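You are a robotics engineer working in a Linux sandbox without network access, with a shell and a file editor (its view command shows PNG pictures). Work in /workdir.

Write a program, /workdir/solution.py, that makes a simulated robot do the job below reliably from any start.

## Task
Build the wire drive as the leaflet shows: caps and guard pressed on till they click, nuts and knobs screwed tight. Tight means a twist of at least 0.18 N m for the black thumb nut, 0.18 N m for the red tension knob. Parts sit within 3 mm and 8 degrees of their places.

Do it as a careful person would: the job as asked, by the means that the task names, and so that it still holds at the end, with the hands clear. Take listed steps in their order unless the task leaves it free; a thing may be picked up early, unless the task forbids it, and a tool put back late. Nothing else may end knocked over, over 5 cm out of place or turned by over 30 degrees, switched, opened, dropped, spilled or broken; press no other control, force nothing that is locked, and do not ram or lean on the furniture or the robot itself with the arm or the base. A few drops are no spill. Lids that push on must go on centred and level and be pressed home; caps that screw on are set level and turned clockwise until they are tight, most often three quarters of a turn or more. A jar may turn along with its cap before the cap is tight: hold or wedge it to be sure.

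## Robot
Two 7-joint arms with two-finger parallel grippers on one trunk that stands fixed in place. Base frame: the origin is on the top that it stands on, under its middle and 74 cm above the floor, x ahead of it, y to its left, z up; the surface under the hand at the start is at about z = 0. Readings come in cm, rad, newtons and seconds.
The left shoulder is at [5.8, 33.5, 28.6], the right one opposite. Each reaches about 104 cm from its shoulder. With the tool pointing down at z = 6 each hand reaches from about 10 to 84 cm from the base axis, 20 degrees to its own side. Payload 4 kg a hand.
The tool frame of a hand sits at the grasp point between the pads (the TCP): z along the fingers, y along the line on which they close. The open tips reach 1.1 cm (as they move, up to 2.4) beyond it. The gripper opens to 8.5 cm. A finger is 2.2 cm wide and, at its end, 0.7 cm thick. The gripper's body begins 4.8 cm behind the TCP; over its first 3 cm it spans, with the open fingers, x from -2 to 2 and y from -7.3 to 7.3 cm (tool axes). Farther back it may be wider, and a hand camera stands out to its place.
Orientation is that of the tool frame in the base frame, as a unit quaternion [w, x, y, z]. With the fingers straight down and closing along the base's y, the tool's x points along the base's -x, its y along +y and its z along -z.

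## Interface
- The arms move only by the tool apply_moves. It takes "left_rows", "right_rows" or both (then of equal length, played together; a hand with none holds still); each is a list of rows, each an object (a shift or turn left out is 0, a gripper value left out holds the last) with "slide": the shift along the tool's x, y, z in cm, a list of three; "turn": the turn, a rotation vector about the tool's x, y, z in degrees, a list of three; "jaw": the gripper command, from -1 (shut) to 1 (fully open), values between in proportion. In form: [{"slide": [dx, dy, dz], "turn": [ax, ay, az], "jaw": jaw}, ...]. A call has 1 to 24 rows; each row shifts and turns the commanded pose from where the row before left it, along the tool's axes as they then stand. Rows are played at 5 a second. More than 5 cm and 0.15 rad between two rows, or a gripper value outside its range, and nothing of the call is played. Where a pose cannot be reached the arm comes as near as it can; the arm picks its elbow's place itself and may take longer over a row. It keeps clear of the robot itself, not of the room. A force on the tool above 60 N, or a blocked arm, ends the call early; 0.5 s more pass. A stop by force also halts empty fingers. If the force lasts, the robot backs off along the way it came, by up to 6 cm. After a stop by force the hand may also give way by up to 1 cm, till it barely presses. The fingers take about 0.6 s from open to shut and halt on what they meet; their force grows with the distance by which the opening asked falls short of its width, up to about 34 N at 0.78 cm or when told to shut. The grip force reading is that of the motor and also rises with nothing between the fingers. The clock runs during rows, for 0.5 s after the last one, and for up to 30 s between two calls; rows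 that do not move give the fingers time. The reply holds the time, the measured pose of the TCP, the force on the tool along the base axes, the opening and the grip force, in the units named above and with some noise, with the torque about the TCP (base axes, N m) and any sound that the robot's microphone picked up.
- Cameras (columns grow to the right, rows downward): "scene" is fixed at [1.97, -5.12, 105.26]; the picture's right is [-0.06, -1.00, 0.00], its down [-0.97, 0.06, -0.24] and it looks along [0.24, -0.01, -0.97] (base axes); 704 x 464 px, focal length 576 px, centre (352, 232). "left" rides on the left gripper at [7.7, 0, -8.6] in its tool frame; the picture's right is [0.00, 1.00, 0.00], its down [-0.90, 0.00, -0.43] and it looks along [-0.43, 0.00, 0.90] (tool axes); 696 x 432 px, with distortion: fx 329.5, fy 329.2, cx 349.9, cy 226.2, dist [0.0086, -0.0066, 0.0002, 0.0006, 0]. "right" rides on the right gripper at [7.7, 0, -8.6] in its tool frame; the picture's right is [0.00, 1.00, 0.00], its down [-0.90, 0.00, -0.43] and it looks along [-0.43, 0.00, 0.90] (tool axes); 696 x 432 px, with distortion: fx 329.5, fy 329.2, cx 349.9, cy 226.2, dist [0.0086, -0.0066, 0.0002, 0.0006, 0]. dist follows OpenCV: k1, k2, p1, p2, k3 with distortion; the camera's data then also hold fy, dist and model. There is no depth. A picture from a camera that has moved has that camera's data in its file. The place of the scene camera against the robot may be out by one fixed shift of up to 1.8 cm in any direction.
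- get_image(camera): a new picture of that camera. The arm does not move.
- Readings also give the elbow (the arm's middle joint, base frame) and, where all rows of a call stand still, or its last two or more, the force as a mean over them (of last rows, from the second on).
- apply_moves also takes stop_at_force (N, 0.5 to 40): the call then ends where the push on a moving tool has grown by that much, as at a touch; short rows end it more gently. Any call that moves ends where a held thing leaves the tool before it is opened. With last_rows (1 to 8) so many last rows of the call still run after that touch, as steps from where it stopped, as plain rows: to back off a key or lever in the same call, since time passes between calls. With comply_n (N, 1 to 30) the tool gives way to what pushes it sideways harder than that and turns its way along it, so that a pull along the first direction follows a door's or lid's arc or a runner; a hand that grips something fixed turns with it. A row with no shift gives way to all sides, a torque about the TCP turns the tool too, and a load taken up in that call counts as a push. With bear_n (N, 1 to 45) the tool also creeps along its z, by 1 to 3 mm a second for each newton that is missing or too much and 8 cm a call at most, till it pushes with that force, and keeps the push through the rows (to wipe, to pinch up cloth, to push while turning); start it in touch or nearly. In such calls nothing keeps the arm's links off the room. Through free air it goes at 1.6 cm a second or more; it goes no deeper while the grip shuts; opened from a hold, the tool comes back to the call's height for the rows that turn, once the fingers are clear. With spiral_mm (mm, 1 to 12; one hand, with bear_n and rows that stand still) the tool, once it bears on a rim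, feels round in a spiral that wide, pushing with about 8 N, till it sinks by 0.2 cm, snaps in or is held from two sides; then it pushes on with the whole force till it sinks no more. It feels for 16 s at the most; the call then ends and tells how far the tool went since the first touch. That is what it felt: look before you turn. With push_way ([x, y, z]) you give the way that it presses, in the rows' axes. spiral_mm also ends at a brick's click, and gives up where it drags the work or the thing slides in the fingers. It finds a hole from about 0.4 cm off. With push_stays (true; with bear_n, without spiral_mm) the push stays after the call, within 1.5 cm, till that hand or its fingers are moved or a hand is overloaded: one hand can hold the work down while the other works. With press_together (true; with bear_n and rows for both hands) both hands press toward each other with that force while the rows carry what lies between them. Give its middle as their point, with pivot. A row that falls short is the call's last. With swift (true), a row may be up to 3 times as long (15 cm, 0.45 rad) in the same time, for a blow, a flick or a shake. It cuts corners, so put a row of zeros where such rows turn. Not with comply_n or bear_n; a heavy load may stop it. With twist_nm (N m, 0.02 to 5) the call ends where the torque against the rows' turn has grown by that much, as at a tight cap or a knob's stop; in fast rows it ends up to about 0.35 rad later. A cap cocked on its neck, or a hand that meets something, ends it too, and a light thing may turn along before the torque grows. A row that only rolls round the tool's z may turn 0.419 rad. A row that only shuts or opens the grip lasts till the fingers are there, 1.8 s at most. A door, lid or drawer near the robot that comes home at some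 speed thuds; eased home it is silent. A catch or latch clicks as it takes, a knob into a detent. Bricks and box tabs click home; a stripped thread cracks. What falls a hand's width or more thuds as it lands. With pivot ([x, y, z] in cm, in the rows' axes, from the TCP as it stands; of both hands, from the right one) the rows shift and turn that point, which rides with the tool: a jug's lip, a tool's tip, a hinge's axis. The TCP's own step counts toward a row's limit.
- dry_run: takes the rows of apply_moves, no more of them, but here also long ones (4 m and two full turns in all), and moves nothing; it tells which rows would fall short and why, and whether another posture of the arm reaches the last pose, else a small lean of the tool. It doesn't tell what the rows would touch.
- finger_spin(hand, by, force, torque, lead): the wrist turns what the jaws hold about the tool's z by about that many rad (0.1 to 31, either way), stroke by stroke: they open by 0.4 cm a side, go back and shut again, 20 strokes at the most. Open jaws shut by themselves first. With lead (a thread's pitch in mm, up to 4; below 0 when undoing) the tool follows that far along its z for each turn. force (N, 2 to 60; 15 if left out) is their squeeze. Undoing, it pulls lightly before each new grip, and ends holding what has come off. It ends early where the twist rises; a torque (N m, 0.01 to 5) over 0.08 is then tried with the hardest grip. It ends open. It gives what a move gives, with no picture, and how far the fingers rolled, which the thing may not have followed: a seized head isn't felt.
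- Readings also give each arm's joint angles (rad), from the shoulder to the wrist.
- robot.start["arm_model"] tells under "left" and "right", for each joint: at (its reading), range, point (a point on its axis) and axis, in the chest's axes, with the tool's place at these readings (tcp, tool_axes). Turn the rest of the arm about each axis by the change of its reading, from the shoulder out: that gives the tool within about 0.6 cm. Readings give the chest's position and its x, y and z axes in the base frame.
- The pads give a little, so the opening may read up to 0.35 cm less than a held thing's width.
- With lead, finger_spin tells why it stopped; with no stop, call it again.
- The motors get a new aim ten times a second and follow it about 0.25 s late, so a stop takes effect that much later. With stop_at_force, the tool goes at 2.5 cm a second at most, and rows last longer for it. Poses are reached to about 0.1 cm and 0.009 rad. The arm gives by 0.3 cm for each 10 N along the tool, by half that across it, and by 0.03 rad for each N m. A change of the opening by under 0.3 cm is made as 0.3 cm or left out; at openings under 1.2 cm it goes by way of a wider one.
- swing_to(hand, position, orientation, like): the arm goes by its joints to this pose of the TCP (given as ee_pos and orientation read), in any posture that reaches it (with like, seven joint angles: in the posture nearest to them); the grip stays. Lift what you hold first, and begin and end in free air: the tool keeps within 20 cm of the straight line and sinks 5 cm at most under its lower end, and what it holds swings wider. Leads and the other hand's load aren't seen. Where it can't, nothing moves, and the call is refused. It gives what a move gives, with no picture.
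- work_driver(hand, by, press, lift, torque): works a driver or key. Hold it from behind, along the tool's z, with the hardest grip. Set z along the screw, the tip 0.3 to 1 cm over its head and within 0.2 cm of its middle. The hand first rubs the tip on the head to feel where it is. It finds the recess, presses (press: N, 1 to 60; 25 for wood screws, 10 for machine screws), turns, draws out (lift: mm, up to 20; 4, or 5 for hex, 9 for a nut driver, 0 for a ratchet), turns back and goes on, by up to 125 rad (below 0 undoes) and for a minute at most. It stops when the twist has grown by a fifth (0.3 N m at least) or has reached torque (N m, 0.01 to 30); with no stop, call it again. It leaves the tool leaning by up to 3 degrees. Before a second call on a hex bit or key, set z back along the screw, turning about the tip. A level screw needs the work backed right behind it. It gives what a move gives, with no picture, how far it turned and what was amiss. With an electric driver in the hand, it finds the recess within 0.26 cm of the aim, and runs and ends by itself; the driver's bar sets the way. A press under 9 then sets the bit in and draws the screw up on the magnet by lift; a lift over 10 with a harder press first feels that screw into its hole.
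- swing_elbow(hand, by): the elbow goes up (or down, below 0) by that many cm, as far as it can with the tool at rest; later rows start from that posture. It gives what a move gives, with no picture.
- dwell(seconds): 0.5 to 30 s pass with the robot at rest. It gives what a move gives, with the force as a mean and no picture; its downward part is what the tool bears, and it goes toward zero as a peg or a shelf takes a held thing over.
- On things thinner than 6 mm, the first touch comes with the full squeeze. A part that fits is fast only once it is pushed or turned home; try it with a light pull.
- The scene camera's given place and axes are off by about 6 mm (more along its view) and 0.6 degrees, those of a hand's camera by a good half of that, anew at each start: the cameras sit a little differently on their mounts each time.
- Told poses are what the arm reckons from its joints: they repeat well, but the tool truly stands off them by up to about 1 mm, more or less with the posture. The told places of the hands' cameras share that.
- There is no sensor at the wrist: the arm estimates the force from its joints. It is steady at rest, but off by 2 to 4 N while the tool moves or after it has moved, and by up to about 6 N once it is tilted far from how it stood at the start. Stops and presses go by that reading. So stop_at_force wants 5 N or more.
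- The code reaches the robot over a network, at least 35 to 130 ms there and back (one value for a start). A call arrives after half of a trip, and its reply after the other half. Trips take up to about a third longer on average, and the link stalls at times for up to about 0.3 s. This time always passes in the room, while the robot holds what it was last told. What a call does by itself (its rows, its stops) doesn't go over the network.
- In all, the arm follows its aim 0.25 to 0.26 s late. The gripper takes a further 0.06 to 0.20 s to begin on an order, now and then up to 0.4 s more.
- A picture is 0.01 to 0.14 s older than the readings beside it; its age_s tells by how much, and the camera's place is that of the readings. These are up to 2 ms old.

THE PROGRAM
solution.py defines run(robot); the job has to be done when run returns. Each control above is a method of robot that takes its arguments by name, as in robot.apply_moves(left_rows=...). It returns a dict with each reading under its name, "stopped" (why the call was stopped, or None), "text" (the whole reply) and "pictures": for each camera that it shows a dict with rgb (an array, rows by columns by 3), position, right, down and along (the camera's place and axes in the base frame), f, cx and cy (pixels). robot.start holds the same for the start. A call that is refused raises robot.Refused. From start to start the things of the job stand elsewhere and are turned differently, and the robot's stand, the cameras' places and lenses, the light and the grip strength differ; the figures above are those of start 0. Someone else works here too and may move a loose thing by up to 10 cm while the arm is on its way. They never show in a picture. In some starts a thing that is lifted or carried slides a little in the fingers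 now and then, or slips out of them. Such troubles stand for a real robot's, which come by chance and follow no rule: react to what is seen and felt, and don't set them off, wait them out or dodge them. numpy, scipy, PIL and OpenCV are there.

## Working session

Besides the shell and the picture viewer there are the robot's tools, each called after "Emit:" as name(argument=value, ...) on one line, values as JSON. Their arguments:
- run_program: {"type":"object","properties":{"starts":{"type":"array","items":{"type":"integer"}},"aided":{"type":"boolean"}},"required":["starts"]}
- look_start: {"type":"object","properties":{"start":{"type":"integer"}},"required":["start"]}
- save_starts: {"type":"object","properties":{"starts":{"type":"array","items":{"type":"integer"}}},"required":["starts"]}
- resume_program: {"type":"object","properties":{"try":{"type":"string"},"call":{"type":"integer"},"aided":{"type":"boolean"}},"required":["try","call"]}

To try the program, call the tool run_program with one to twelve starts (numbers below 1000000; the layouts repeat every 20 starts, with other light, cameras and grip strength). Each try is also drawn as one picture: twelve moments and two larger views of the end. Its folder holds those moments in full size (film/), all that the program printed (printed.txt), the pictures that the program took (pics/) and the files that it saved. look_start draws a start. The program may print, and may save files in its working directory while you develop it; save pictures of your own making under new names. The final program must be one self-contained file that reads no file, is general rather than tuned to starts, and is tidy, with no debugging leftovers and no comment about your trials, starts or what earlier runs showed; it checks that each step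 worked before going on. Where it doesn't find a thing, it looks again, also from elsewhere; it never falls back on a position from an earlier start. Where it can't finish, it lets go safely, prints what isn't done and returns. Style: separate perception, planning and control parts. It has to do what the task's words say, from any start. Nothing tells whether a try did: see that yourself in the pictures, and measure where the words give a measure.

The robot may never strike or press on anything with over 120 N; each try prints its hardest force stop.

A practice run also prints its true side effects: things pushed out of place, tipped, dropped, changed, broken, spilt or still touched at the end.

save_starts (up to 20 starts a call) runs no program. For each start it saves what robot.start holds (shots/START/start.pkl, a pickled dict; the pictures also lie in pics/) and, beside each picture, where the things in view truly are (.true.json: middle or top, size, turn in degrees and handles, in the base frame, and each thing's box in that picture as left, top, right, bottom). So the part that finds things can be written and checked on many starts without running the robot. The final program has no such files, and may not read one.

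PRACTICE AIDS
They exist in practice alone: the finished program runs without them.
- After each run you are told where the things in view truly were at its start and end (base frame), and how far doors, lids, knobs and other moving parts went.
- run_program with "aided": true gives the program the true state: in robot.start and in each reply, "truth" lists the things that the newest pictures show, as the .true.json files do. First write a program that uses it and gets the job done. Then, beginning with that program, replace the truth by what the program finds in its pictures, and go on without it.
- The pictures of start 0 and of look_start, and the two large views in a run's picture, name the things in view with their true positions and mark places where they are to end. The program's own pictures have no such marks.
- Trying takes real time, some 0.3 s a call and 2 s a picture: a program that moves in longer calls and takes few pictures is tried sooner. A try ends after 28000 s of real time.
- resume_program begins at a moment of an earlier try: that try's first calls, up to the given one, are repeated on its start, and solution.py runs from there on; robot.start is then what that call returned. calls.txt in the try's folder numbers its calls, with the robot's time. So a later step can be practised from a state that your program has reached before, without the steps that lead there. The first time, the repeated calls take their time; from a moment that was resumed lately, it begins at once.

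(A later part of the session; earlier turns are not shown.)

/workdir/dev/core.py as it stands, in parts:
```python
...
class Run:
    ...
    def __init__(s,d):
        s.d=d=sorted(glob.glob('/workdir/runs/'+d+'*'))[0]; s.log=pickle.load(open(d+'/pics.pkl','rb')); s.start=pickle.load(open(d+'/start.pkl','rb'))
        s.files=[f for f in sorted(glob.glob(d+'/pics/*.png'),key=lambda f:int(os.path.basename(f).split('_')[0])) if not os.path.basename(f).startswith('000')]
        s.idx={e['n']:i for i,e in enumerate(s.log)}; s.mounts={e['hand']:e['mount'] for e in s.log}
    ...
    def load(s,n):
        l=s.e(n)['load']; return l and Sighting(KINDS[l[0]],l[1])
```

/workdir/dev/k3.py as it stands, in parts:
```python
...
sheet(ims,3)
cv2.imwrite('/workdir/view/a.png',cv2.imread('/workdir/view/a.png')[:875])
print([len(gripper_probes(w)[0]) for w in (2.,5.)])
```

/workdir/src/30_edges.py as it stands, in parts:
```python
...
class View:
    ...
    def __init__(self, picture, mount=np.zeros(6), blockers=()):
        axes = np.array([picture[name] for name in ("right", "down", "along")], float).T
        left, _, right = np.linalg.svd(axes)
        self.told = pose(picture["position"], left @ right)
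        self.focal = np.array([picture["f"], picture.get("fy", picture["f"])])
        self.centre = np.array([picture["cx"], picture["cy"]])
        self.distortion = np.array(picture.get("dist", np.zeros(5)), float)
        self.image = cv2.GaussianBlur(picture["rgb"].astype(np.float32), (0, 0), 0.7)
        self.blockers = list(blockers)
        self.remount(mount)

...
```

Emit:
run_program(starts=[72,73,74,75,76,77,78,79,80,81,82,83])

```text
start 72: the program ran to its end; ended at 1476 s after 397 calls; force stops 0; side effects: none; picture: runs/032_start72/film.png
truly, at the start (base frame, cm): small gear middle [17.3, 30.5, 0.6], turned -4.0 degrees; blue wire guide middle [42.5, 42.9, 2.0], turned 38.0 degrees; white wire guide middle [21.8, 48.6, 2.0], turned -15.0 degrees; green wire guide middle [43.4, 48.6, 2.0], turned 17.0 degrees; large gear middle [9.9, 22.6, 0.6], turned -19.0 degrees; grooved feed roll middle [14.3, 12.0, 0.6], turned -27.0 degrees; pressure arm middle [41.4, -4.8, 1.6], turned -70.0 degrees; pressure roll middle [25.0, -20.7, 0.6], turned -96.0 degrees; large gear middle [27.2, 36.3, 0.6], turned -85.0 degrees; grooved feed roll middle [46.0, 33.5, 0.6], turned 50.0 degrees; pressure arm middle [34.1, -3.4, 1.6], turned 72.0 degrees; pressure roll middle [19.5, -4.5, 0.6], turned -171.0 degrees; gear guard middle [13.0, -5.2, 0.7], turned -141.0 degrees; black thumb nut middle [33.3, 47.2, 1.5], turned -127.0 degrees; axle cap middle [21.7, 12.8, 0.6], turned -120.0 degrees; red tension knob middle [33.9, -30.8, 1.1], turned -39.0 degrees
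truly, at the end (base frame, cm): small gear middle [29.6, 14.0, 5.0], turned 116.0 degrees; blue wire guide middle [32.9, 21.5, 5.6], turned -90.0 degrees; white wire guide middle [32.8, 14.0, 5.6], turned -90.0 degrees; green wire guide middle [32.8, 6.5, 5.6], turned -89.0 degrees; large gear middle [31.0, 10.4, 5.0], turned 86.0 degrees; grooved feed roll middle [31.0, 10.4, 6.2], turned -66.0 degrees; pressure arm middle [34.7, 10.5, 6.0], turned -90.0 degrees; pressure roll middle [34.7, 10.5, 6.2], turned -155.0 degrees; large gear middle [30.9, 17.7, 5.0], turned 50.0 degrees; grooved feed roll middle [31.0, 17.6, 6.2], turned 5.0 degrees; pressure arm middle [34.8, 17.6, 6.0], turned 90.0 degrees; pressure roll middle [34.8, 17.6, 6.2], turned 99.0 degrees; gear guard middle [29.5, 14.0, 6.3], turned 131.0 degrees; black thumb nut middle [31.0, 17.6, 8.3], turned -172.0 degrees; axle cap middle [34.8, 17.6, 7.5], turned -105.0 degrees; red tension knob middle [34.7, 7.7, 7.7], turned 3.0 degrees
The wire drive is built.

start 73: the program ran to its end; ended at 1536 s after 413 calls; force stops 0; side effects: none; picture: runs/032_start73/film.png
truly, at the start (base frame, cm): small gear middle [34.3, 5.5, 0.6], turned 177.0 degrees; blue wire guide middle [41.9, 27.9, 2.0], turned -167.0 degrees; white wire guide middle [43.8, -2.4, 2.0], turned 12.0 degrees; green wire guide middle [21.3, 11.5, 2.0], turned -178.0 degrees; large gear middle [13.6, 9.6, 0.6], turned 107.0 degrees; grooved feed roll middle [42.5, 2.7, 0.6], turned 161.0 degrees; pressure arm middle [47.0, -54.6, 1.6], turned 151.0 degrees; pressure roll middle [29.2, -29.8, 0.6], turned 112.0 degrees; large gear middle [57.7, 16.5, 0.6], turned -149.0 degrees; grooved feed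 roll middle [35.7, 12.8, 0.6], turned 115.0 degrees; pressure arm middle [40.7, -42.6, 1.6], turned 104.0 degrees; pressure roll middle [43.3, -34.6, 0.6], turned -5.0 degrees; gear guard middle [22.5, -12.6, 0.7], turned 179.0 degrees; black thumb nut middle [36.7, 0.5, 1.5], turned -171.0 degrees; axle cap middle [21.7, -45.8, 0.6], turned -151.0 degrees; red tension knob middle [30.2, -37.8, 1.1], turned -92.0 degrees
truly, at the end (base frame, cm): small gear middle [29.6, -16.0, 5.0], turned -137.0 degrees; blue wire guide middle [32.8, -8.5, 5.6], turned -89.0 degrees; white wire guide middle [32.8, -16.0, 5.6], turned 90.0 degrees; green wire guide middle [32.8, -23.6, 5.6], turned 90.0 degrees; large gear middle [31.0, -12.4, 5.0], turned 122.0 degrees; grooved feed roll middle [31.0, -19.6, 6.2], turned 54.0 degrees; pressure arm middle [34.8, -19.6, 6.0], turned -90.0 degrees; pressure roll middle [34.8, -19.6, 6.2], turned -8.0 degrees; large gear middle [31.0, -19.7, 5.0], turned 136.0 degrees; grooved feed roll middle [31.0, -12.4, 6.2], turned 117.0 degrees; pressure arm middle [34.7, -12.4, 6.0], turned -90.0 degrees; pressure roll middle [34.7, -12.4, 6.2], turned -20.0 degrees; gear guard middle [29.6, -16.0, 6.3], turned 165.0 degrees; black thumb nut middle [31.0, -19.6, 8.3], turned -155.0 degrees; axle cap middle [34.8, -19.6, 7.5], turned 15.0 degrees; red tension knob middle [34.7, -22.3, 7.7], turned -71.0 degrees
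blue wire guide: the part slipped out of the fingers
red tension knob: the part slipped out of the fingers
The wire drive is built.

start 74: the program ran to its end; ended at 1623 s after 446 calls; force stops 0; side effects: none; picture: runs/032_start74/film.png
truly, at the start (base frame, cm): small gear middle [25.2, 23.3, 0.6], turned 50.0 degrees; blue wire guide middle [50.1, 6.6, 2.0], turned 144.0 degrees; white wire guide middle [30.2, 40.0, 2.0], turned -175.0 degrees; green wire guide middle [12.8, 23.6, 2.0], turned -143.0 degrees; large gear middle [33.7, 32.1, 0.6], turned 134.0 degrees; grooved feed roll middle [5.8, 13.2, 0.6], turned -2.0 degrees; pressure arm middle [39.9, -18.0, 1.6], turned 9.0 degrees; pressure roll middle [12.0, 5.0, 0.6], turned -81.0 degrees; large gear middle [18.5, 6.2, 0.6], turned 110.0 degrees; grooved feed roll middle [45.0, 17.8, 0.6], turned 67.0 degrees; pressure arm middle [16.9, -18.3, 1.6], turned 75.0 degrees; pressure roll middle [16.5, -6.6, 0.6], turned -52.0 degrees; gear guard middle [31.2, -16.9, 0.7], turned -108.0 degrees; black thumb nut middle [14.9, 15.9, 1.5], turned 147.0 degrees; axle cap middle [38.3, -12.1, 0.6], turned 150.0 degrees; red tension knob middle [44.2, -9.3, 1.1], turned 51.0 degrees
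truly, at the end (base frame, cm): small gear middle [29.5, 4.1, 5.0], turned -42.0 degrees; blue wire guide middle [32.8, 11.5, 5.6], turned 90.0 degrees; white wire guide middle [32.8, 4.0, 5.6], turned 90.0 degrees; green wire guide middle [32.9, -3.5, 5.6], turned -90.0 degrees; large gear middle [31.0, 7.6, 5.0], turned 44.0 degrees; grooved feed roll middle [31.0, 0.5, 6.2], turned 26.0 degrees; pressure arm middle [34.8, 7.6, 6.0], turned 90.0 degrees; pressure roll middle [34.8, 7.6, 6.2], turned -82.0 degrees; large gear middle [31.0, 0.4, 5.0], turned 66.0 degrees; grooved feed roll middle [31.0, 7.7, 6.2], turned 53.0 degrees; pressure arm middle [34.8, 0.4, 6.0], turned -90.0 degrees; pressure roll middle [34.8, 0.4, 6.2], turned -96.0 degrees; gear guard middle [29.5, 4.0, 6.3], turned -136.0 degrees; black thumb nut middle [31.0, 0.4, 8.3], turned -32.0 degrees; axle cap middle [34.8, 7.6, 7.5], turned 120.0 degrees; red tension knob middle [34.7, 10.3, 7.7], turned -25.0 degrees
black thumb nut: screwing was stopped (the grip shut on nothing)
black thumb nut: the part slipped out of the fingers
The wire drive is built.

start 75: the program ran to its end; ended at 1421 s after 373 calls; force stops 0; side effects: none; picture: runs/032_start75/film.png
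truly, at the start (base frame, cm): small gear middle [20.7, 13.8, 0.6], turned -63.0 degrees; blue wire guide middle [43.3, 38.3, 2.0], turned 23.0 degrees; white wire guide middle [46.6, 19.1, 2.0], turned 145.0 degrees; green wire guide middle [39.8, 15.3, 2.0], turned -147.0 degrees; large gear middle [12.2, 21.5, 0.6], turned 99.0 degrees; grooved feed roll middle [31.7, 29.0, 0.6], turned 161.0 degrees; pressure arm middle [13.2, -2.3, 1.6], turned -24.0 degrees; pressure roll middle [47.4, -19.8, 0.6], turned -107.0 degrees; large gear middle [10.1, 6.1, 0.6], turned -25.0 degrees; grooved feed roll middle [29.2, 11.5, 0.6], turned 1.0 degrees; pressure arm middle [45.9, -30.8, 1.6], turned -38.0 degrees; pressure roll middle [37.9, -22.7, 0.6], turned -43.0 degrees; gear guard middle [23.2, -35.6, 0.7], turned 64.0 degrees; black thumb nut middle [36.8, 10.9, 1.5], turned -170.0 degrees; axle cap middle [19.9, -14.5, 0.6], turned 90.0 degrees; red tension knob middle [31.1, -27.8, 1.1], turned -16.0 degrees
truly, at the end (base frame, cm): small gear middle [29.6, -5.9, 5.0], turned -137.0 degrees; blue wire guide middle [32.9, 1.6, 5.6], turned -90.0 degrees; white wire guide middle [32.8, -6.0, 5.6], turned 90.0 degrees; green wire guide middle [32.9, -13.4, 5.6], turned 90.0 degrees; large gear middle [31.0, -9.5, 5.0], turned -156.0 degrees; grooved feed roll middle [31.0, -2.3, 6.2], turned 127.0 degrees; pressure arm middle [34.8, -9.6, 6.0], turned -90.0 degrees; pressure roll middle [34.7, -2.4, 6.2], turned -158.0 degrees; large gear middle [31.0, -2.4, 5.0], turned -116.0 degrees; grooved feed roll middle [31.0, -9.6, 6.2], turned -93.0 degrees; pressure arm middle [34.7, -2.4, 6.0], turned 90.0 degrees; pressure roll middle [34.8, -9.5, 6.2], turned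 -44.0 degrees; gear guard middle [29.6, -6.0, 6.3], turned -166.0 degrees; black thumb nut middle [31.0, -2.4, 8.3], turned -166.0 degrees; axle cap middle [34.8, -9.6, 7.5], turned -12.0 degrees; red tension knob middle [34.8, 0.3, 7.7], turned -55.0 degrees
grooved feed roll: the part slipped out of the fingers
The wire drive is built.

start 76: the program ran to its end; ended at 1489 s after 402 calls; force stops 0; side effects: none; picture: runs/032_start76/film.png
truly, at the start (base frame, cm): small gear middle [31.3, 13.2, 0.6], turned -32.0 degrees; blue wire guide middle [28.5, 25.5, 2.0], turned -67.0 degrees; white wire guide middle [22.9, 40.4, 2.0], turned 24.0 degrees; green wire guide middle [51.7, 28.1, 2.0], turned -45.0 degrees; large gear middle [12.7, 20.5, 0.6], turned 74.0 degrees; grooved feed roll middle [35.1, 31.7, 0.6], turned -31.0 degrees; pressure arm middle [27.8, -28.7, 1.6], turned -77.0 degrees; pressure roll middle [11.0, -3.4, 0.6], turned 14.0 degrees; large gear middle [34.9, 24.2, 0.6], turned 67.0 degrees; grooved feed roll middle [43.1, 29.2, 0.6], turned -136.0 degrees; pressure arm middle [9.7, -14.3, 1.6], turned -135.0 degrees; pressure roll middle [17.2, -12.7, 0.6], turned -85.0 degrees; gear guard middle [44.0, -22.0, 0.7], turned 148.0 degrees; black thumb nut middle [25.7, 19.0, 1.5], turned 120.0 degrees; axle cap middle [45.1, -5.6, 0.6], turned 105.0 degrees; red tension knob middle [38.4, -31.7, 1.1], turned 76.0 degrees
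truly, at the end (base frame, cm): small gear middle [24.6, -1.0, 5.0], turned 43.0 degrees; blue wire guide middle [27.9, 6.5, 5.6], turned -90.0 degrees; white wire guide middle [27.8, -1.0, 5.6], turned 90.0 degrees; green wire guide middle [27.9, -8.5, 5.6], turned 90.0 degrees; large gear middle [26.0, -4.5, 5.0], turned -166.0 degrees; grooved feed roll middle [26.0, 2.6, 6.2], turned -59.0 degrees; pressure arm middle [29.8, 2.6, 6.0], turned -90.0 degrees; pressure roll middle [29.8, -4.5, 6.2], turned -58.0 degrees; large gear middle [26.0, 2.6, 5.0], turned -8.0 degrees; grooved feed roll middle [26.0, -4.6, 6.2], turned 85.0 degrees; pressure arm middle [29.8, -4.5, 6.0], turned 90.0 degrees; pressure roll middle [29.8, 2.6, 6.2], turned 155.0 degrees; gear guard middle [24.6, -1.0, 6.3], turned 88.0 degrees; black thumb nut middle [26.0, -4.6, 8.3], turned 17.0 degrees; axle cap middle [29.8, 2.6, 7.5], turned 166.0 degrees; red tension knob middle [29.8, 5.3, 7.7], turned -22.0 degrees
The wire drive is built.

start 77: the program ran to its end; ended at 1467 s after 396 calls; force stops 0; side effects: none; picture: runs/032_start77/film.png
truly, at the start (base frame, cm): small gear middle [18.7, -21.2, 0.6], turned 112.0 degrees; blue wire guide middle [40.0, 12.7, 2.0], turned -40.0 degrees; white wire guide middle [18.6, 19.3, 2.0], turned 171.0 degrees; green wire guide middle [46.7, 15.6, 2.0], turned 79.0 degrees; large gear middle [35.3, -1.2, 0.6], turned 86.0 degrees; grooved feed roll middle [23.7, 1.2, 0.6], turned 145.0 degrees; pressure arm middle [41.7, -47.6, 1.6], turned 168.0 degrees; pressure roll middle [19.2, -46.0, 0.6], turned 86.0 degrees; large gear middle [39.4, 22.1, 0.6], turned 175.0 degrees; grooved feed roll middle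 [14.2, -6.2, 0.6], turned 104.0 degrees; pressure arm middle [17.7, -36.7, 1.6], turned -39.0 degrees; pressure roll middle [54.7, -42.9, 0.6], turned -175.0 degrees; gear guard middle [20.5, -5.3, 0.7], turned 39.0 degrees; black thumb nut middle [46.0, 0.6, 1.5], turned 153.0 degrees; axle cap middle [35.2, -57.5, 0.6], turned -63.0 degrees; red tension knob middle [46.4, -31.5, 1.1], turned 66.0 degrees
truly, at the end (base frame, cm): small gear middle [29.6, -16.0, 5.0], turned 35.0 degrees; blue wire guide middle [32.8, -8.5, 5.6], turned -90.0 degrees; white wire guide middle [32.9, -16.0, 5.6], turned -90.0 degrees; green wire guide middle [32.9, -23.5, 5.6], turned 90.0 degrees; large gear middle [31.0, -12.4, 5.0], turned 132.0 degrees; grooved feed roll middle [31.0, -19.6, 6.2], turned 71.0 degrees; pressure arm middle [34.8, -12.4, 6.0], turned -90.0 degrees; pressure roll middle [34.9, -19.6, 6.2], turned -81.0 degrees; large gear middle [31.0, -19.6, 5.0], turned 101.0 degrees; grooved feed roll middle [31.0, -12.4, 6.2], turned -29.0 degrees; pressure arm middle [34.8, -19.6, 6.0], turned 90.0 degrees; pressure roll middle [34.8, -12.5, 6.2], turned -126.0 degrees; gear guard middle [29.6, -16.0, 6.3], turned 11.0 degrees; black thumb nut middle [31.0, -12.4, 8.3], turned 170.0 degrees; axle cap middle [34.8, -12.4, 7.5], turned -17.0 degrees; red tension knob middle [34.8, -22.3, 7.7], turned 180.0 degrees
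small gear: the part slipped out of the fingers
small gear: the part slipped out of the fingers
pressure arm: the fingers did not close on the part
The wire drive is built.

start 78: the program ran to its end; ended at 1413 s after 372 calls; force stops 0; side effects: none; picture: runs/032_start78/film.png
truly, at the start (base frame, cm): small gear middle [7.1, -11.1, 0.6], turned 31.0 degrees; blue wire guide middle [32.4, -0.7, 2.0], turned 160.0 degrees; white wire guide middle [23.1, 10.6, 2.0], turned 135.0 degrees; green wire guide middle [45.7, -1.1, 2.0], turned 50.0 degrees; large gear middle [41.4, 7.5, 0.6], turned 124.0 degrees; grooved feed roll middle [39.4, 0.3, 0.6], turned -62.0 degrees; pressure arm middle [45.3, -41.7, 1.6], turned -120.0 degrees; large gear middle [22.0, -14.8, 0.6], turned -10.0 degrees; grooved feed roll middle [43.6, 23.5, 0.6], turned -6.0 degrees; pressure arm middle [39.4, -52.5, 1.6], turned -99.0 degrees; gear guard middle [32.4, -35.8, 0.7], turned -88.0 degrees; black thumb nut middle [37.6, 19.6, 1.5], turned -106.0 degrees; axle cap middle [21.4, -22.6, 0.6], turned -33.0 degrees; red tension knob middle [21.7, -34.6, 1.1], turned 26.0 degrees; black thumb nut middle [15.4, 14.6, 1.5], turned 13.0 degrees; axle cap middle [50.5, -51.6, 0.6], turned 144.0 degrees
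truly, at the end (base frame, cm): small gear middle [29.6, -16.0, 5.0], turned 122.0 degrees; blue wire guide middle [32.8, -8.5, 5.6], turned 90.0 degrees; white wire guide middle [32.8, -16.0, 5.6], turned 90.0 degrees; green wire guide middle [32.9, -23.4, 5.6], turned 90.0 degrees; large gear middle [31.0, -12.4, 5.0], turned 64.0 degrees; grooved feed roll middle [31.0, -19.6, 6.2], turned -156.0 degrees; pressure arm middle [34.8, -19.5, 6.0], turned -90.0 degrees; pressure roll middle [34.8, -12.4, 6.2], turned 24.0 degrees; large gear middle [31.0, -19.6, 5.0], turned 6.0 degrees; grooved feed roll middle [31.0, -12.4, 6.2], turned -34.0 degrees; pressure arm middle [34.8, -12.4, 6.0], turned 90.0 degrees; pressure roll middle [34.8, -19.5, 6.2], turned -104.0 degrees; gear guard middle [29.6, -16.0, 6.3], turned -85.0 degrees; black thumb nut middle [31.0, -12.4, 8.3], turned -104.0 degrees; axle cap middle [34.8, -19.5, 7.5], turned 117.0 degrees; red tension knob middle [34.7, -9.7, 7.7], turned -90.0 degrees
The wire drive is built.

start 79: the program ran to its end; ended at 1453 s after 387 calls; force stops 0; side effects: none; picture: runs/032_start79/film.png
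truly, at the start (base frame, cm): small gear middle [24.0, 19.0, 0.6], turned 143.0 degrees; blue wire guide middle [43.9, 45.4, 2.0], turned -126.0 degrees; white wire guide middle [27.7, 37.0, 2.0], turned -102.0 degrees; green wire guide middle [50.9, 38.3, 2.0], turned 23.0 degrees; large gear middle [36.8, 47.8, 0.6], turned -12.0 degrees; grooved feed roll middle [36.2, 21.3, 0.6], turned 102.0 degrees; pressure arm middle [44.4, -28.2, 1.6], turned 10.0 degrees; pressure roll middle [19.7, -0.9, 0.6], turned 133.0 degrees; large gear middle [40.7, 28.2, 0.6], turned -9.0 degrees; grooved feed roll middle [23.3, 26.1, 0.6], turned 166.0 degrees; pressure arm middle [41.5, -11.8, 1.6], turned 127.0 degrees; pressure roll middle [44.8, -37.1, 0.6], turned -123.0 degrees; gear guard middle [21.5, -19.3, 0.7], turned -142.0 degrees; black thumb nut middle [17.8, 7.4, 1.5], turned -146.0 degrees; axle cap middle [26.1, -30.3, 0.6], turned 154.0 degrees; red tension knob middle [34.0, -34.7, 1.1], turned -94.0 degrees
truly, at the end (base frame, cm): small gear middle [29.6, 4.0, 5.0], turned 69.0 degrees; blue wire guide middle [32.8, 11.5, 5.6], turned 90.0 degrees; white wire guide middle [32.8, 4.0, 5.6], turned 90.0 degrees; green wire guide middle [32.9, -3.5, 5.6], turned -90.0 degrees; large gear middle [31.0, 7.7, 5.0], turned -135.0 degrees; grooved feed roll middle [31.0, 7.6, 6.2], turned 88.0 degrees; pressure arm middle [34.8, 0.4, 6.0], turned 90.0 degrees; pressure roll middle [34.7, 7.6, 6.2], turned 54.0 degrees; large gear middle [31.0, 0.4, 5.0], turned -102.0 degrees; grooved feed roll middle [31.0, 0.4, 6.2], turned -163.0 degrees; pressure arm middle [34.8, 7.6, 6.0], turned -90.0 degrees; pressure roll middle [34.8, 0.4, 6.2], turned -91.0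 degrees; gear guard middle [29.5, 4.0, 6.3], turned -53.0 degrees; black thumb nut middle [31.0, 7.6, 8.3], turned -115.0 degrees; axle cap middle [34.8, 0.4, 7.5], turned -87.0 degrees; red tension knob middle [34.7, -2.3, 7.7], turned 5.0 degrees
large gear: the part slipped out of the fingers
grooved feed roll: the fingers did not close on the part
grooved feed roll: the part slipped out of the fingers
The wire drive is built.

start 80: the program ran to its end; ended at 1448 s after 363 calls; force stops 0; side effects: none; picture: runs/032_start80/film.png
truly, at the start (base frame, cm): small gear middle [44.3, 19.1, 0.6], turned -116.0 degrees; blue wire guide middle [50.3, 11.9, 2.0], turned -156.0 degrees; white wire guide middle [57.4, 14.9, 2.0], turned -29.0 degrees; green wire guide middle [26.0, 30.8, 2.0], turned 59.0 degrees; large gear middle [47.4, 28.6, 0.6], turned 13.0 degrees; grooved feed roll middle [18.4, 13.3, 0.6], turned 170.0 degrees; pressure arm middle [34.8, -32.9, 1.6], turned 140.0 degrees; pressure roll middle [18.0, -28.2, 0.6], turned 27.0 degrees; large gear middle [21.3, 4.9, 0.6], turned -155.0 degrees; grooved feed roll middle [37.2, 25.9, 0.6], turned -100.0 degrees; pressure arm middle [50.2, -40.2, 1.6], turned -129.0 degrees; pressure roll middle [32.5, -23.3, 0.6], turned -129.0 degrees; gear guard middle [22.9, -37.3, 0.7], turned 101.0 degrees; black thumb nut middle [28.0, 22.0, 1.5], turned -6.0 degrees; axle cap middle [25.4, -50.1, 0.6], turned -65.0 degrees; red tension knob middle [43.6, -32.0, 1.1], turned -82.0 degrees
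truly, at the end (base frame, cm): small gear middle [29.6, -6.0, 5.0], turned -101.0 degrees; blue wire guide middle [33.0, 1.5, 5.6], turned 90.0 degrees; white wire guide middle [32.9, -6.0, 5.6], turned 90.0 degrees; green wire guide middle [32.9, -13.5, 5.6], turned 90.0 degrees; large gear middle [31.0, -2.4, 5.0], turned -77.0 degrees; grooved feed roll middle [31.0, -9.6, 6.2], turned 63.0 degrees; pressure arm middle [34.9, -2.4, 6.0], turned -90.0 degrees; pressure roll middle [34.8, -9.6, 6.2], turned 149.0 degrees; large gear middle [31.1, -9.6, 5.0], turned 175.0 degrees; grooved feed roll middle [31.0, -2.4, 6.2], turned -130.0 degrees; pressure arm middle [34.8, -9.6, 6.0], turned -90.0 degrees; pressure roll middle [34.9, -2.4, 6.2], turned -175.0 degrees; gear guard middle [29.6, -6.0, 6.3], turned -125.0 degrees; black thumb nut middle [31.1, -2.4, 8.3], turned -4.0 degrees; axle cap middle [34.9, -2.4, 7.5], turned -20.0 degrees; red tension knob middle [34.8, 0.3, 7.7], turned -96.0 degrees
The wire drive is built.

start 81: the program ran to its end; ended at 1482 s after 393 calls; force stops 0; side effects: none; picture: runs/032_start81/film.png
truly, at the start (base frame, cm): small gear middle [35.9, 24.4, 0.6], turned -123.0 degrees; blue wire guide middle [47.4, 19.8, 2.0], turned 46.0 degrees; white wire guide middle [18.9, 19.0, 2.0], turned -49.0 degrees; green wire guide middle [25.8, -21.5, 2.0], turned 60.0 degrees; large gear middle [45.4, 13.3, 0.6], turned -97.0 degrees; grooved feed roll middle [36.6, 9.9, 0.6], turned -87.0 degrees; pressure arm middle [8.9, -16.6, 1.6], turned 103.0 degrees; pressure roll middle [28.0, -37.5, 0.6], turned -134.0 degrees; large gear middle [22.2, 36.4, 0.6], turned 67.0 degrees; grooved feed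 roll middle [33.2, 16.2, 0.6], turned 92.0 degrees; pressure arm middle [53.9, -34.1, 1.6], turned 42.0 degrees; pressure roll middle [38.1, -33.7, 0.6], turned -166.0 degrees; gear guard middle [30.5, 8.5, 0.7], turned -113.0 degrees; black thumb nut middle [54.4, 24.7, 1.5], turned 34.0 degrees; axle cap middle [13.7, -11.1, 0.6], turned 29.0 degrees; red tension knob middle [44.7, -41.7, 1.1], turned -6.0 degrees
truly, at the end (base frame, cm): small gear middle [29.6, -6.0, 5.0], turned -107.0 degrees; blue wire guide middle [32.9, 1.5, 5.6], turned -90.0 degrees; white wire guide middle [32.9, -6.0, 5.6], turned 90.0 degrees; green wire guide middle [32.9, -13.5, 5.6], turned 90.0 degrees; large gear middle [31.0, -2.4, 5.0], turned -157.0 degrees; grooved feed roll middle [31.0, -2.4, 6.2], turned -85.0 degrees; pressure arm middle [34.8, -9.6, 6.0], turned -90.0 degrees; pressure roll middle [34.9, -9.6, 6.2], turned -146.0 degrees; large gear middle [31.1, -9.6, 5.0], turned 112.0 degrees; grooved feed roll middle [31.0, -9.6, 6.2], turned -9.0 degrees; pressure arm middle [34.8, -2.4, 6.0], turned -89.0 degrees; pressure roll middle [34.8, -2.4, 6.2], turned 174.0 degrees; gear guard middle [29.6, -6.0, 6.3], turned -52.0 degrees; black thumb nut middle [31.0, -2.4, 8.3], turned 21.0 degrees; axle cap middle [34.8, -9.6, 7.5], turned 88.0 degrees; red tension knob middle [34.8, -12.3, 7.7], turned 173.0 degrees
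The wire drive is built.

start 82: the program ran to its end; ended at 1696 s after 484 calls; force stops 0; side effects: none; picture: runs/032_start82/film.png
truly, at the start (base frame, cm): small gear middle [13.2, -1.4, 0.6], turned -176.0 degrees; blue wire guide middle [41.4, 38.5, 2.0], turned 151.0 degrees; white wire guide middle [48.0, 33.9, 2.0], turned 150.0 degrees; green wire guide middle [38.4, 44.5, 2.0], turned -165.0 degrees; large gear middle [20.3, 5.4, 0.6], turned -103.0 degrees; grooved feed roll middle [22.7, 39.6, 0.6], turned 20.0 degrees; pressure arm middle [20.1, -15.0, 1.6], turned 57.0 degrees; pressure roll middle [55.9, -22.3, 0.6], turned -75.0 degrees; large gear middle [23.4, 23.6, 0.6], turned -17.0 degrees; grooved feed roll middle [41.1, 23.7, 0.6], turned -25.0 degrees; pressure arm middle [40.8, -27.5, 1.6], turned -100.0 degrees; pressure roll middle [29.9, -18.5, 0.6], turned 39.0 degrees; gear guard middle [48.2, -24.2, 0.7], turned -96.0 degrees; black thumb nut middle [18.7, 29.9, 1.5], turned 139.0 degrees; axle cap middle [31.8, -24.7, 0.6], turned 164.0 degrees; red tension knob middle [45.9, -17.1, 1.1], turned -39.0 degrees
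truly, at the end (base frame, cm): small gear middle [29.6, 4.0, 5.0], turned 91.0 degrees; blue wire guide middle [32.9, 11.5, 5.6], turned 90.0 degrees; white wire guide middle [32.8, 4.0, 5.6], turned 90.0 degrees; green wire guide middle [32.9, -3.5, 5.6], turned 90.0 degrees; large gear middle [31.0, 7.6, 5.0], turned -164.0 degrees; grooved feed roll middle [31.0, 0.4, 6.2], turned -8.0 degrees; pressure arm middle [34.8, 0.4, 6.0], turned -90.0 degrees; pressure roll middle [34.8, 7.6, 6.2], turned -34.0 degrees; large gear middle [31.0, 0.4, 5.0], turned -86.0 degrees; grooved feed roll middle [31.0, 7.6, 6.2], turned -55.0 degrees; pressure arm middle [34.8, 7.6, 6.0], turned -90.0 degrees; pressure roll middle [34.8, 0.4, 6.2], turned 26.0 degrees; gear guard middle [29.6, 4.0, 6.3], turned -107.0 degrees; black thumb nut middle [31.0, 0.4, 8.3], turned -117.0 degrees; axle cap middle [34.8, 0.4, 7.5], turned 149.0 degrees; red tension knob middle [34.8, 10.3, 7.7], turned 154.0 degrees
small gear: the part slipped out of the fingers
large gear: the part slipped out of the fingers
red tension knob: the part slipped out of the fingers
The wire drive is built.

start 83: the program ran to its end; ended at 1393 s after 360 calls; force stops 0; side effects: none; picture: runs/032_start83/film.png
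truly, at the start (base frame, cm): small gear middle [57.1, 25.4, 0.6], turned -43.0 degrees; white wire guide middle [25.6, 37.1, 2.0], turned -164.0 degrees; green wire guide middle [25.7, 16.9, 2.0], turned 99.0 degrees; large gear middle [28.2, 9.6, 0.6], turned -152.0 degrees; grooved feed roll middle [27.2, 25.6, 0.6], turned -18.0 degrees; pressure arm middle [44.9, -21.8, 1.6], turned -37.0 degrees; pressure roll middle [21.3, -5.2, 0.6], turned -172.0 degrees; large gear middle [44.2, 14.4, 0.6], turned -97.0 degrees; grooved feed roll middle [12.9, 5.6, 0.6], turned -26.0 degrees; pressure arm middle [48.4, -40.7, 1.6], turned 63.0 degrees; gear guard middle [12.5, -19.2, 0.7], turned 118.0 degrees; black thumb nut middle [45.2, 29.0, 1.5], turned -105.0 degrees; axle cap middle [51.6, 0.7, 0.6], turned 29.0 degrees; red tension knob middle [35.0, -39.7, 1.1], turned -80.0 degrees; black thumb nut middle [36.5, 15.3, 1.5], turned -109.0 degrees; axle cap middle [34.5, -18.9, 0.6], turned -91.0 degrees
truly, at the end (base frame, cm): small gear middle [29.6, -6.0, 5.0], turned 148.0 degrees; blue wire guide middle [32.9, 1.5, 5.6], turned -90.0 degrees; white wire guide middle [32.8, -6.0, 5.6], turned -90.0 degrees; green wire guide middle [32.8, -13.5, 5.6], turned 90.0 degrees; large gear middle [31.0, -2.4, 5.0], turned 164.0 degrees; grooved feed roll middle [31.0, -9.6, 6.2], turned 173.0 degrees; pressure arm middle [34.8, -2.4, 6.0], turned 90.0 degrees; pressure roll middle [34.8, -2.4, 6.2], turned 146.0 degrees; large gear middle [31.0, -9.6, 5.0], turned -157.0 degrees; grooved feed roll middle [31.0, -2.4, 6.2], turned 19.0 degrees; pressure arm middle [34.8, -9.6, 6.0], turned 90.0 degrees; pressure roll middle [34.8, -9.6, 6.2], turned -24.0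 degrees; gear guard middle [29.6, -6.0, 6.3], turned 178.0 degrees; black thumb nut middle [31.0, -2.4, 8.3], turned -130.0 degrees; axle cap middle [34.8, -9.6, 7.5], turned -16.0 degrees; red tension knob middle [34.7, -12.3, 7.7], turned 1.0 degrees
small gear: the part slipped out of the fingers
The wire drive is built.
```

```bash
cd /workdir; cp solution.py /tmp/solution_032.py; ls runs/032_start72 runs/032_start72/film; ls runs/032_start72/pics | tail -4; grep -n "finger_spin" runs/032_start74/calls.txt | cut -c1-330 | head -24; grep -c "snap" runs/032_start7*/calls.txt
```

```text
runs/032_start72:
calls.txt
film
film.png
pics
printed.txt
solution.py

runs/032_start72/film:
00_0s.png
01_44s.png
02_79s.png
03_120s.png
04_181s.png
05_267s.png
06_339s.png
07_473s.png
08_736s.png
09_1094s.png
10_1230s.png
11_1476s.png
439_right.json
439_right.png
449_right.json
449_right.png
267:267 528.5 s finger_spin
339:339 739.4 s finger_spin
340:340 811.2 s finger_spin
341:341 862.4 s finger_spin
377:377 1013.5 s finger_spin
378:378 1084.8 s finger_spin
379:379 1123.2 s finger_spin
403:403 1245.7 s finger_spin
404:404 1317.3 s finger_spin
405:405 1367.4 s finger_spin
441:441 1508.5 s finger_spin
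442:442 1580.0 s finger_spin
443:443 1618.0 s finger_spin
runs/032_start72/calls.txt:0
runs/032_start73/calls.txt:0
runs/032_start74/calls.txt:0
runs/032_start75/calls.txt:0
runs/032_start76/calls.txt:0
runs/032_start77/calls.txt:0
runs/032_start78/calls.txt:0
runs/032_start79/calls.txt:0
```

View /workdir/runs/032_start74/film.png

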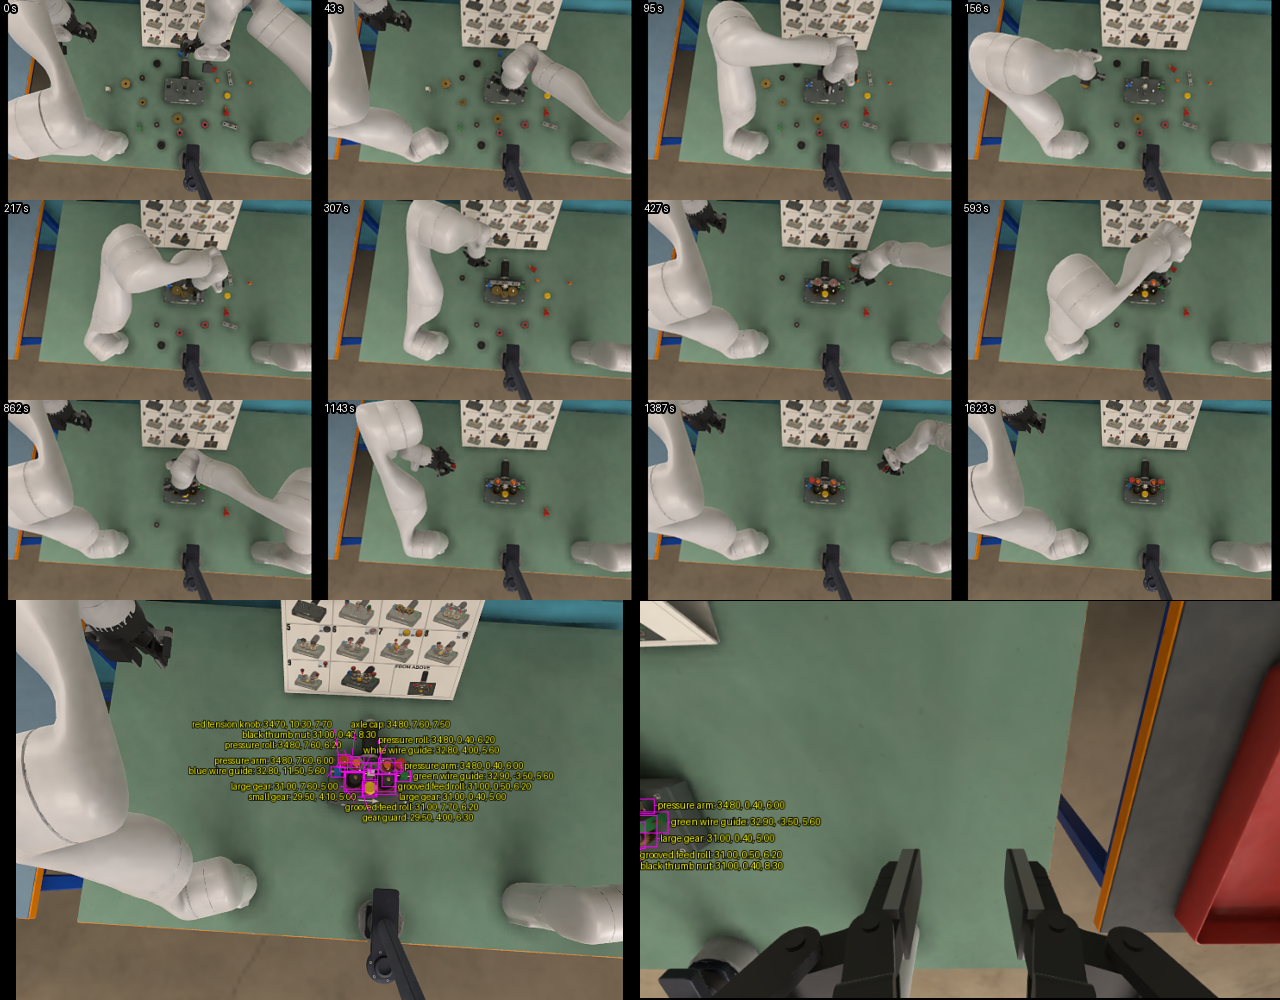

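```bash
cd /workdir; cat > dev/ends.py <<'EOF'
# ends.py PREFIX : last hand picture and zoomed last scene moment of each run
import sys,glob,os,cv2,numpy as np
ims=[]
for d in sorted(glob.glob('/workdir/runs/'+sys.argv[1]+'*'),key=lambda d:int(d.split('start')[1])):
    f=sorted(glob.glob(d+'/pics/*.png'),key=lambda f:int(os.path.basename(f).split('_')[0]))[-1]
    a=cv2.resize(cv2.imread(f),(406,252),interpolation=cv2.INTER_AREA)
    s=cv2.imread(sorted(glob.glob(d+'/film/*.png'))[-1]); h=s.astype(int); m=(h[...,2]>150)&(h[...,1]>120)&(h[...,0]<70); m[:int(.25*len(s))]=0; m[:,:150]=0; m[:,-120:]=0
    y,x=np.median(np.argwhere(m),0).astype(int); c=cv2.resize(s[y-62:y+38,x-62:x+62],(312,252),interpolation=cv2.INTER_CUBIC)
    im=np.hstack([a,c]); cv2.putText(im,d.split('start')[1],(5,22),0,.7,(0,0,255),2); ims.append(im)
while len(ims)%2: ims.append(ims[0]*0)
cv2.imwrite('/workdir/view/a.png',np.vstack([np.hstack(ims[i:i+2]) for i in range(0,len(ims),2)]))
EOF
python3 dev/ends.py 032; for s in runs/032_start*; do echo $s $(grep -c finger_spin $s/calls.txt) $(awk '/finger_spin/{printf "%.0f ",$2-t}{t=$2}' $s/calls.txt); done
```

```text
runs/032_start72 12 66 72 39 64 73 39 62 72 51 66 60 52
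runs/032_start73 12 65 73 39 64 72 40 64 72 38 66 59 51
runs/032_start74 13 24 62 72 51 65 71 38 62 72 50 64 72 38
runs/032_start75 12 64 71 39 65 71 39 65 72 38 65 72 38
runs/032_start76 12 64 71 38 66 73 38 66 60 53 66 59 51
runs/032_start77 12 65 73 38 65 72 38 64 72 39 66 59 51
runs/032_start78 12 64 72 38 64 71 39 64 72 38 65 59 51
runs/032_start79 12 65 72 38 65 59 52 63 72 39 65 72 38
runs/032_start80 13 64 72 38 64 72 39 66 59 60 22 66 72 38
runs/032_start81 12 64 72 39 64 73 39 65 71 39 66 72 38
runs/032_start82 12 64 72 39 65 72 38 63 71 39 66 72 38
runs/032_start83 12 64 71 38 64 72 38 64 59 52 65 72 38
```

View /workdir/view/a.png

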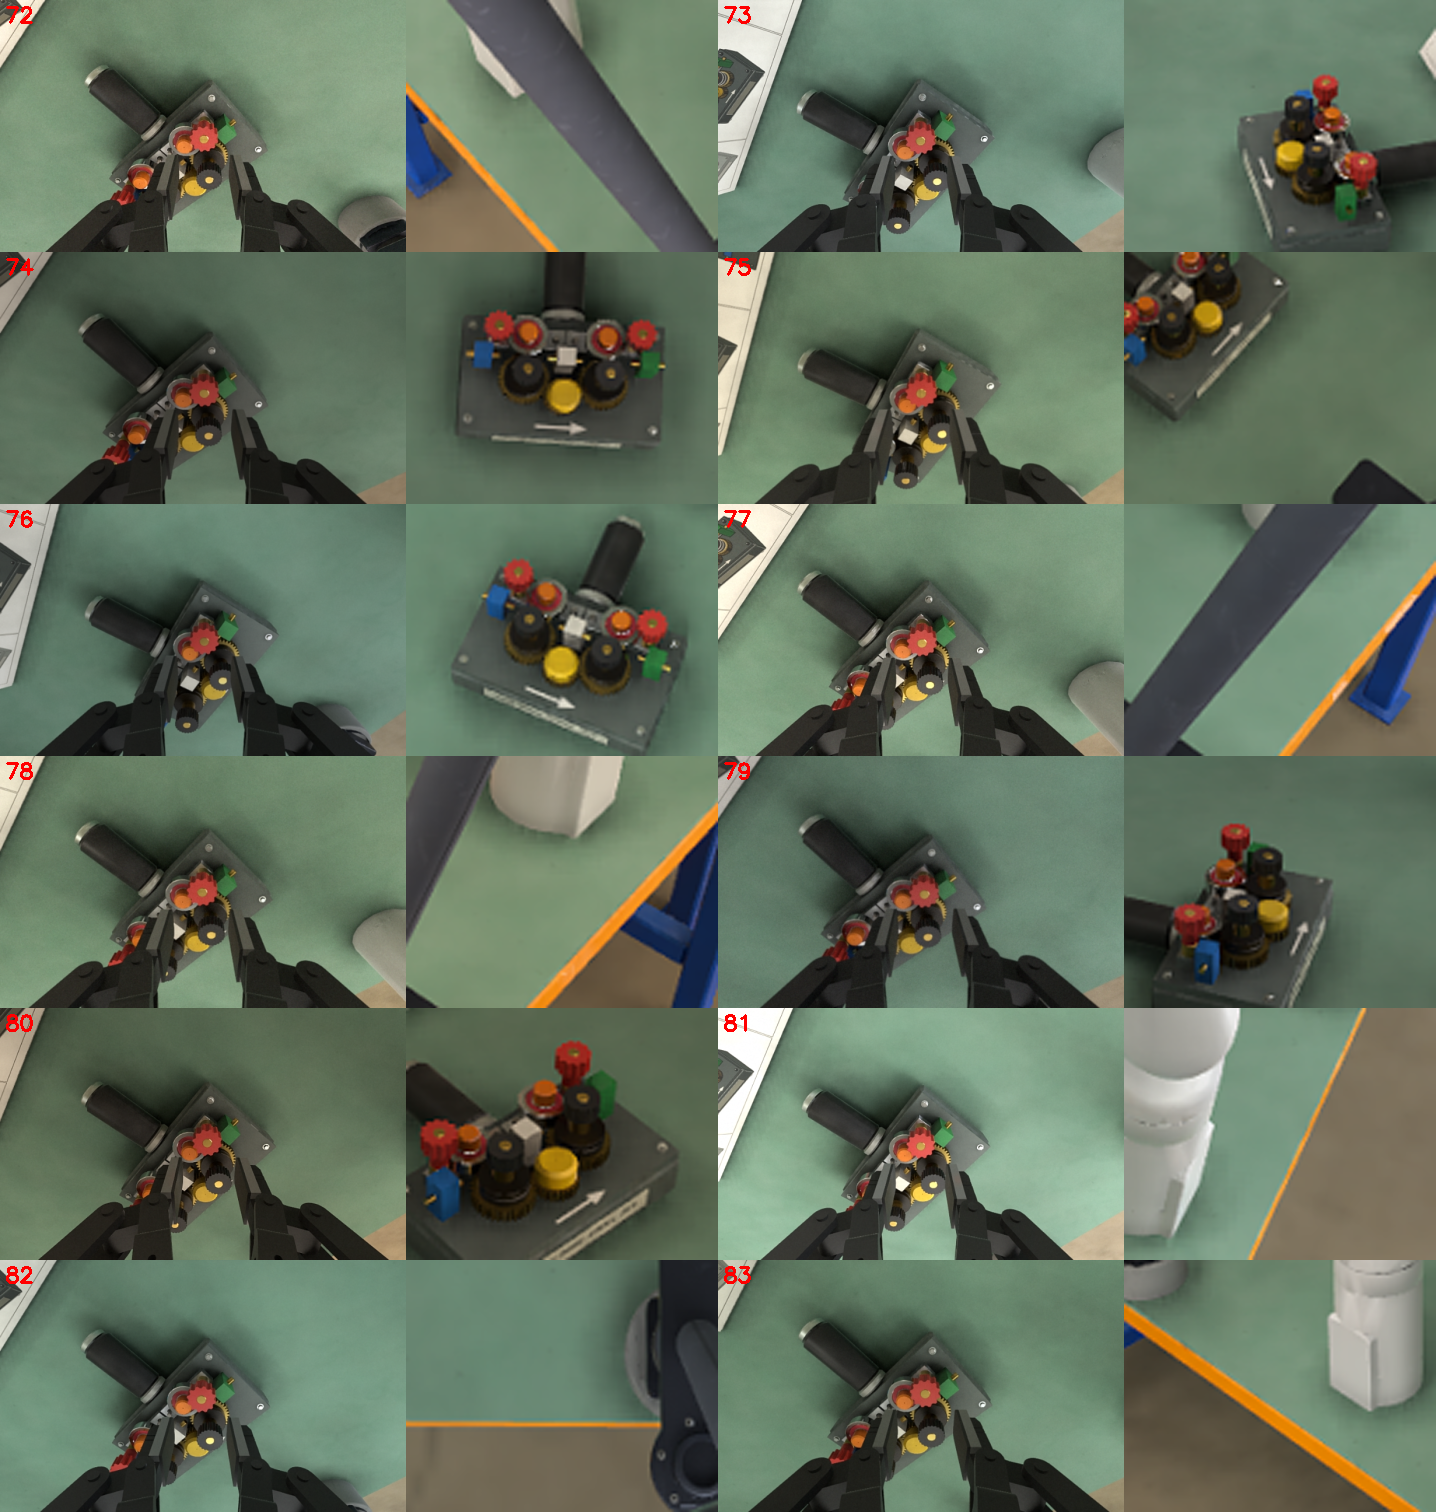

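```bash
cd /workdir; cat > dev/ends.py <<'EOF'
# ends.py PREFIX : zoomed last scene moment of each run
import sys,glob,os,cv2,json,numpy as np
ims=[]
for d in sorted(glob.glob('/workdir/runs/'+sys.argv[1]+'*'),key=lambda d:int(d.split('start')[1])):
    s=cv2.imread(sorted(glob.glob(d+'/film/*.png'))[-1]); h=s.astype(float)+1
    f=sorted(glob.glob(d+'/pics/*.json'),key=lambda f:int(os.path.basename(f).split('_')[0]))[-1]; e=np.array(json.load(open(f))['position'])
    c=json.load(open(d+'/pics/000_scene.json')); w=np.array([32,e[1]+8,6])-c['position']; z=w@c['along']; k=s.shape[1]/(2*c['cx'])
    x,y=k*(c['cx']+c['f']*(w@c['right'])/z),k*(c['cy']+c['f']*(w@c['down'])/z)
    Y,X=np.mgrid[:s.shape[0],:s.shape[1]]; m=(h[...,2]>110)&(h[...,1]/h[...,2]>.75)&(h[...,0]/h[...,2]<.35)&(np.hypot(X-x,Y-y)<130)
    m=cv2.erode(np.uint8(m),np.ones((5,5)))>0
    if m.any(): y,x=np.median(np.argwhere(m),0)
    M=np.array([[2.3,0,180-2.3*x],[0,2.3,190-2.3*y]]); im=cv2.warpAffine(s,M,(360,330),flags=cv2.INTER_CUBIC)
    cv2.putText(im,d.split('start')[1],(5,22),0,.7,(0,0,255),2); ims.append(im)
while len(ims)%4: ims.append(ims[0]*0)
cv2.imwrite('/workdir/view/a.png',np.vstack([np.hstack(ims[i:i+4]) for i in range(0,len(ims),4)]))
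EOF
python3 dev/ends.py 032
```

```text
(no output)
```

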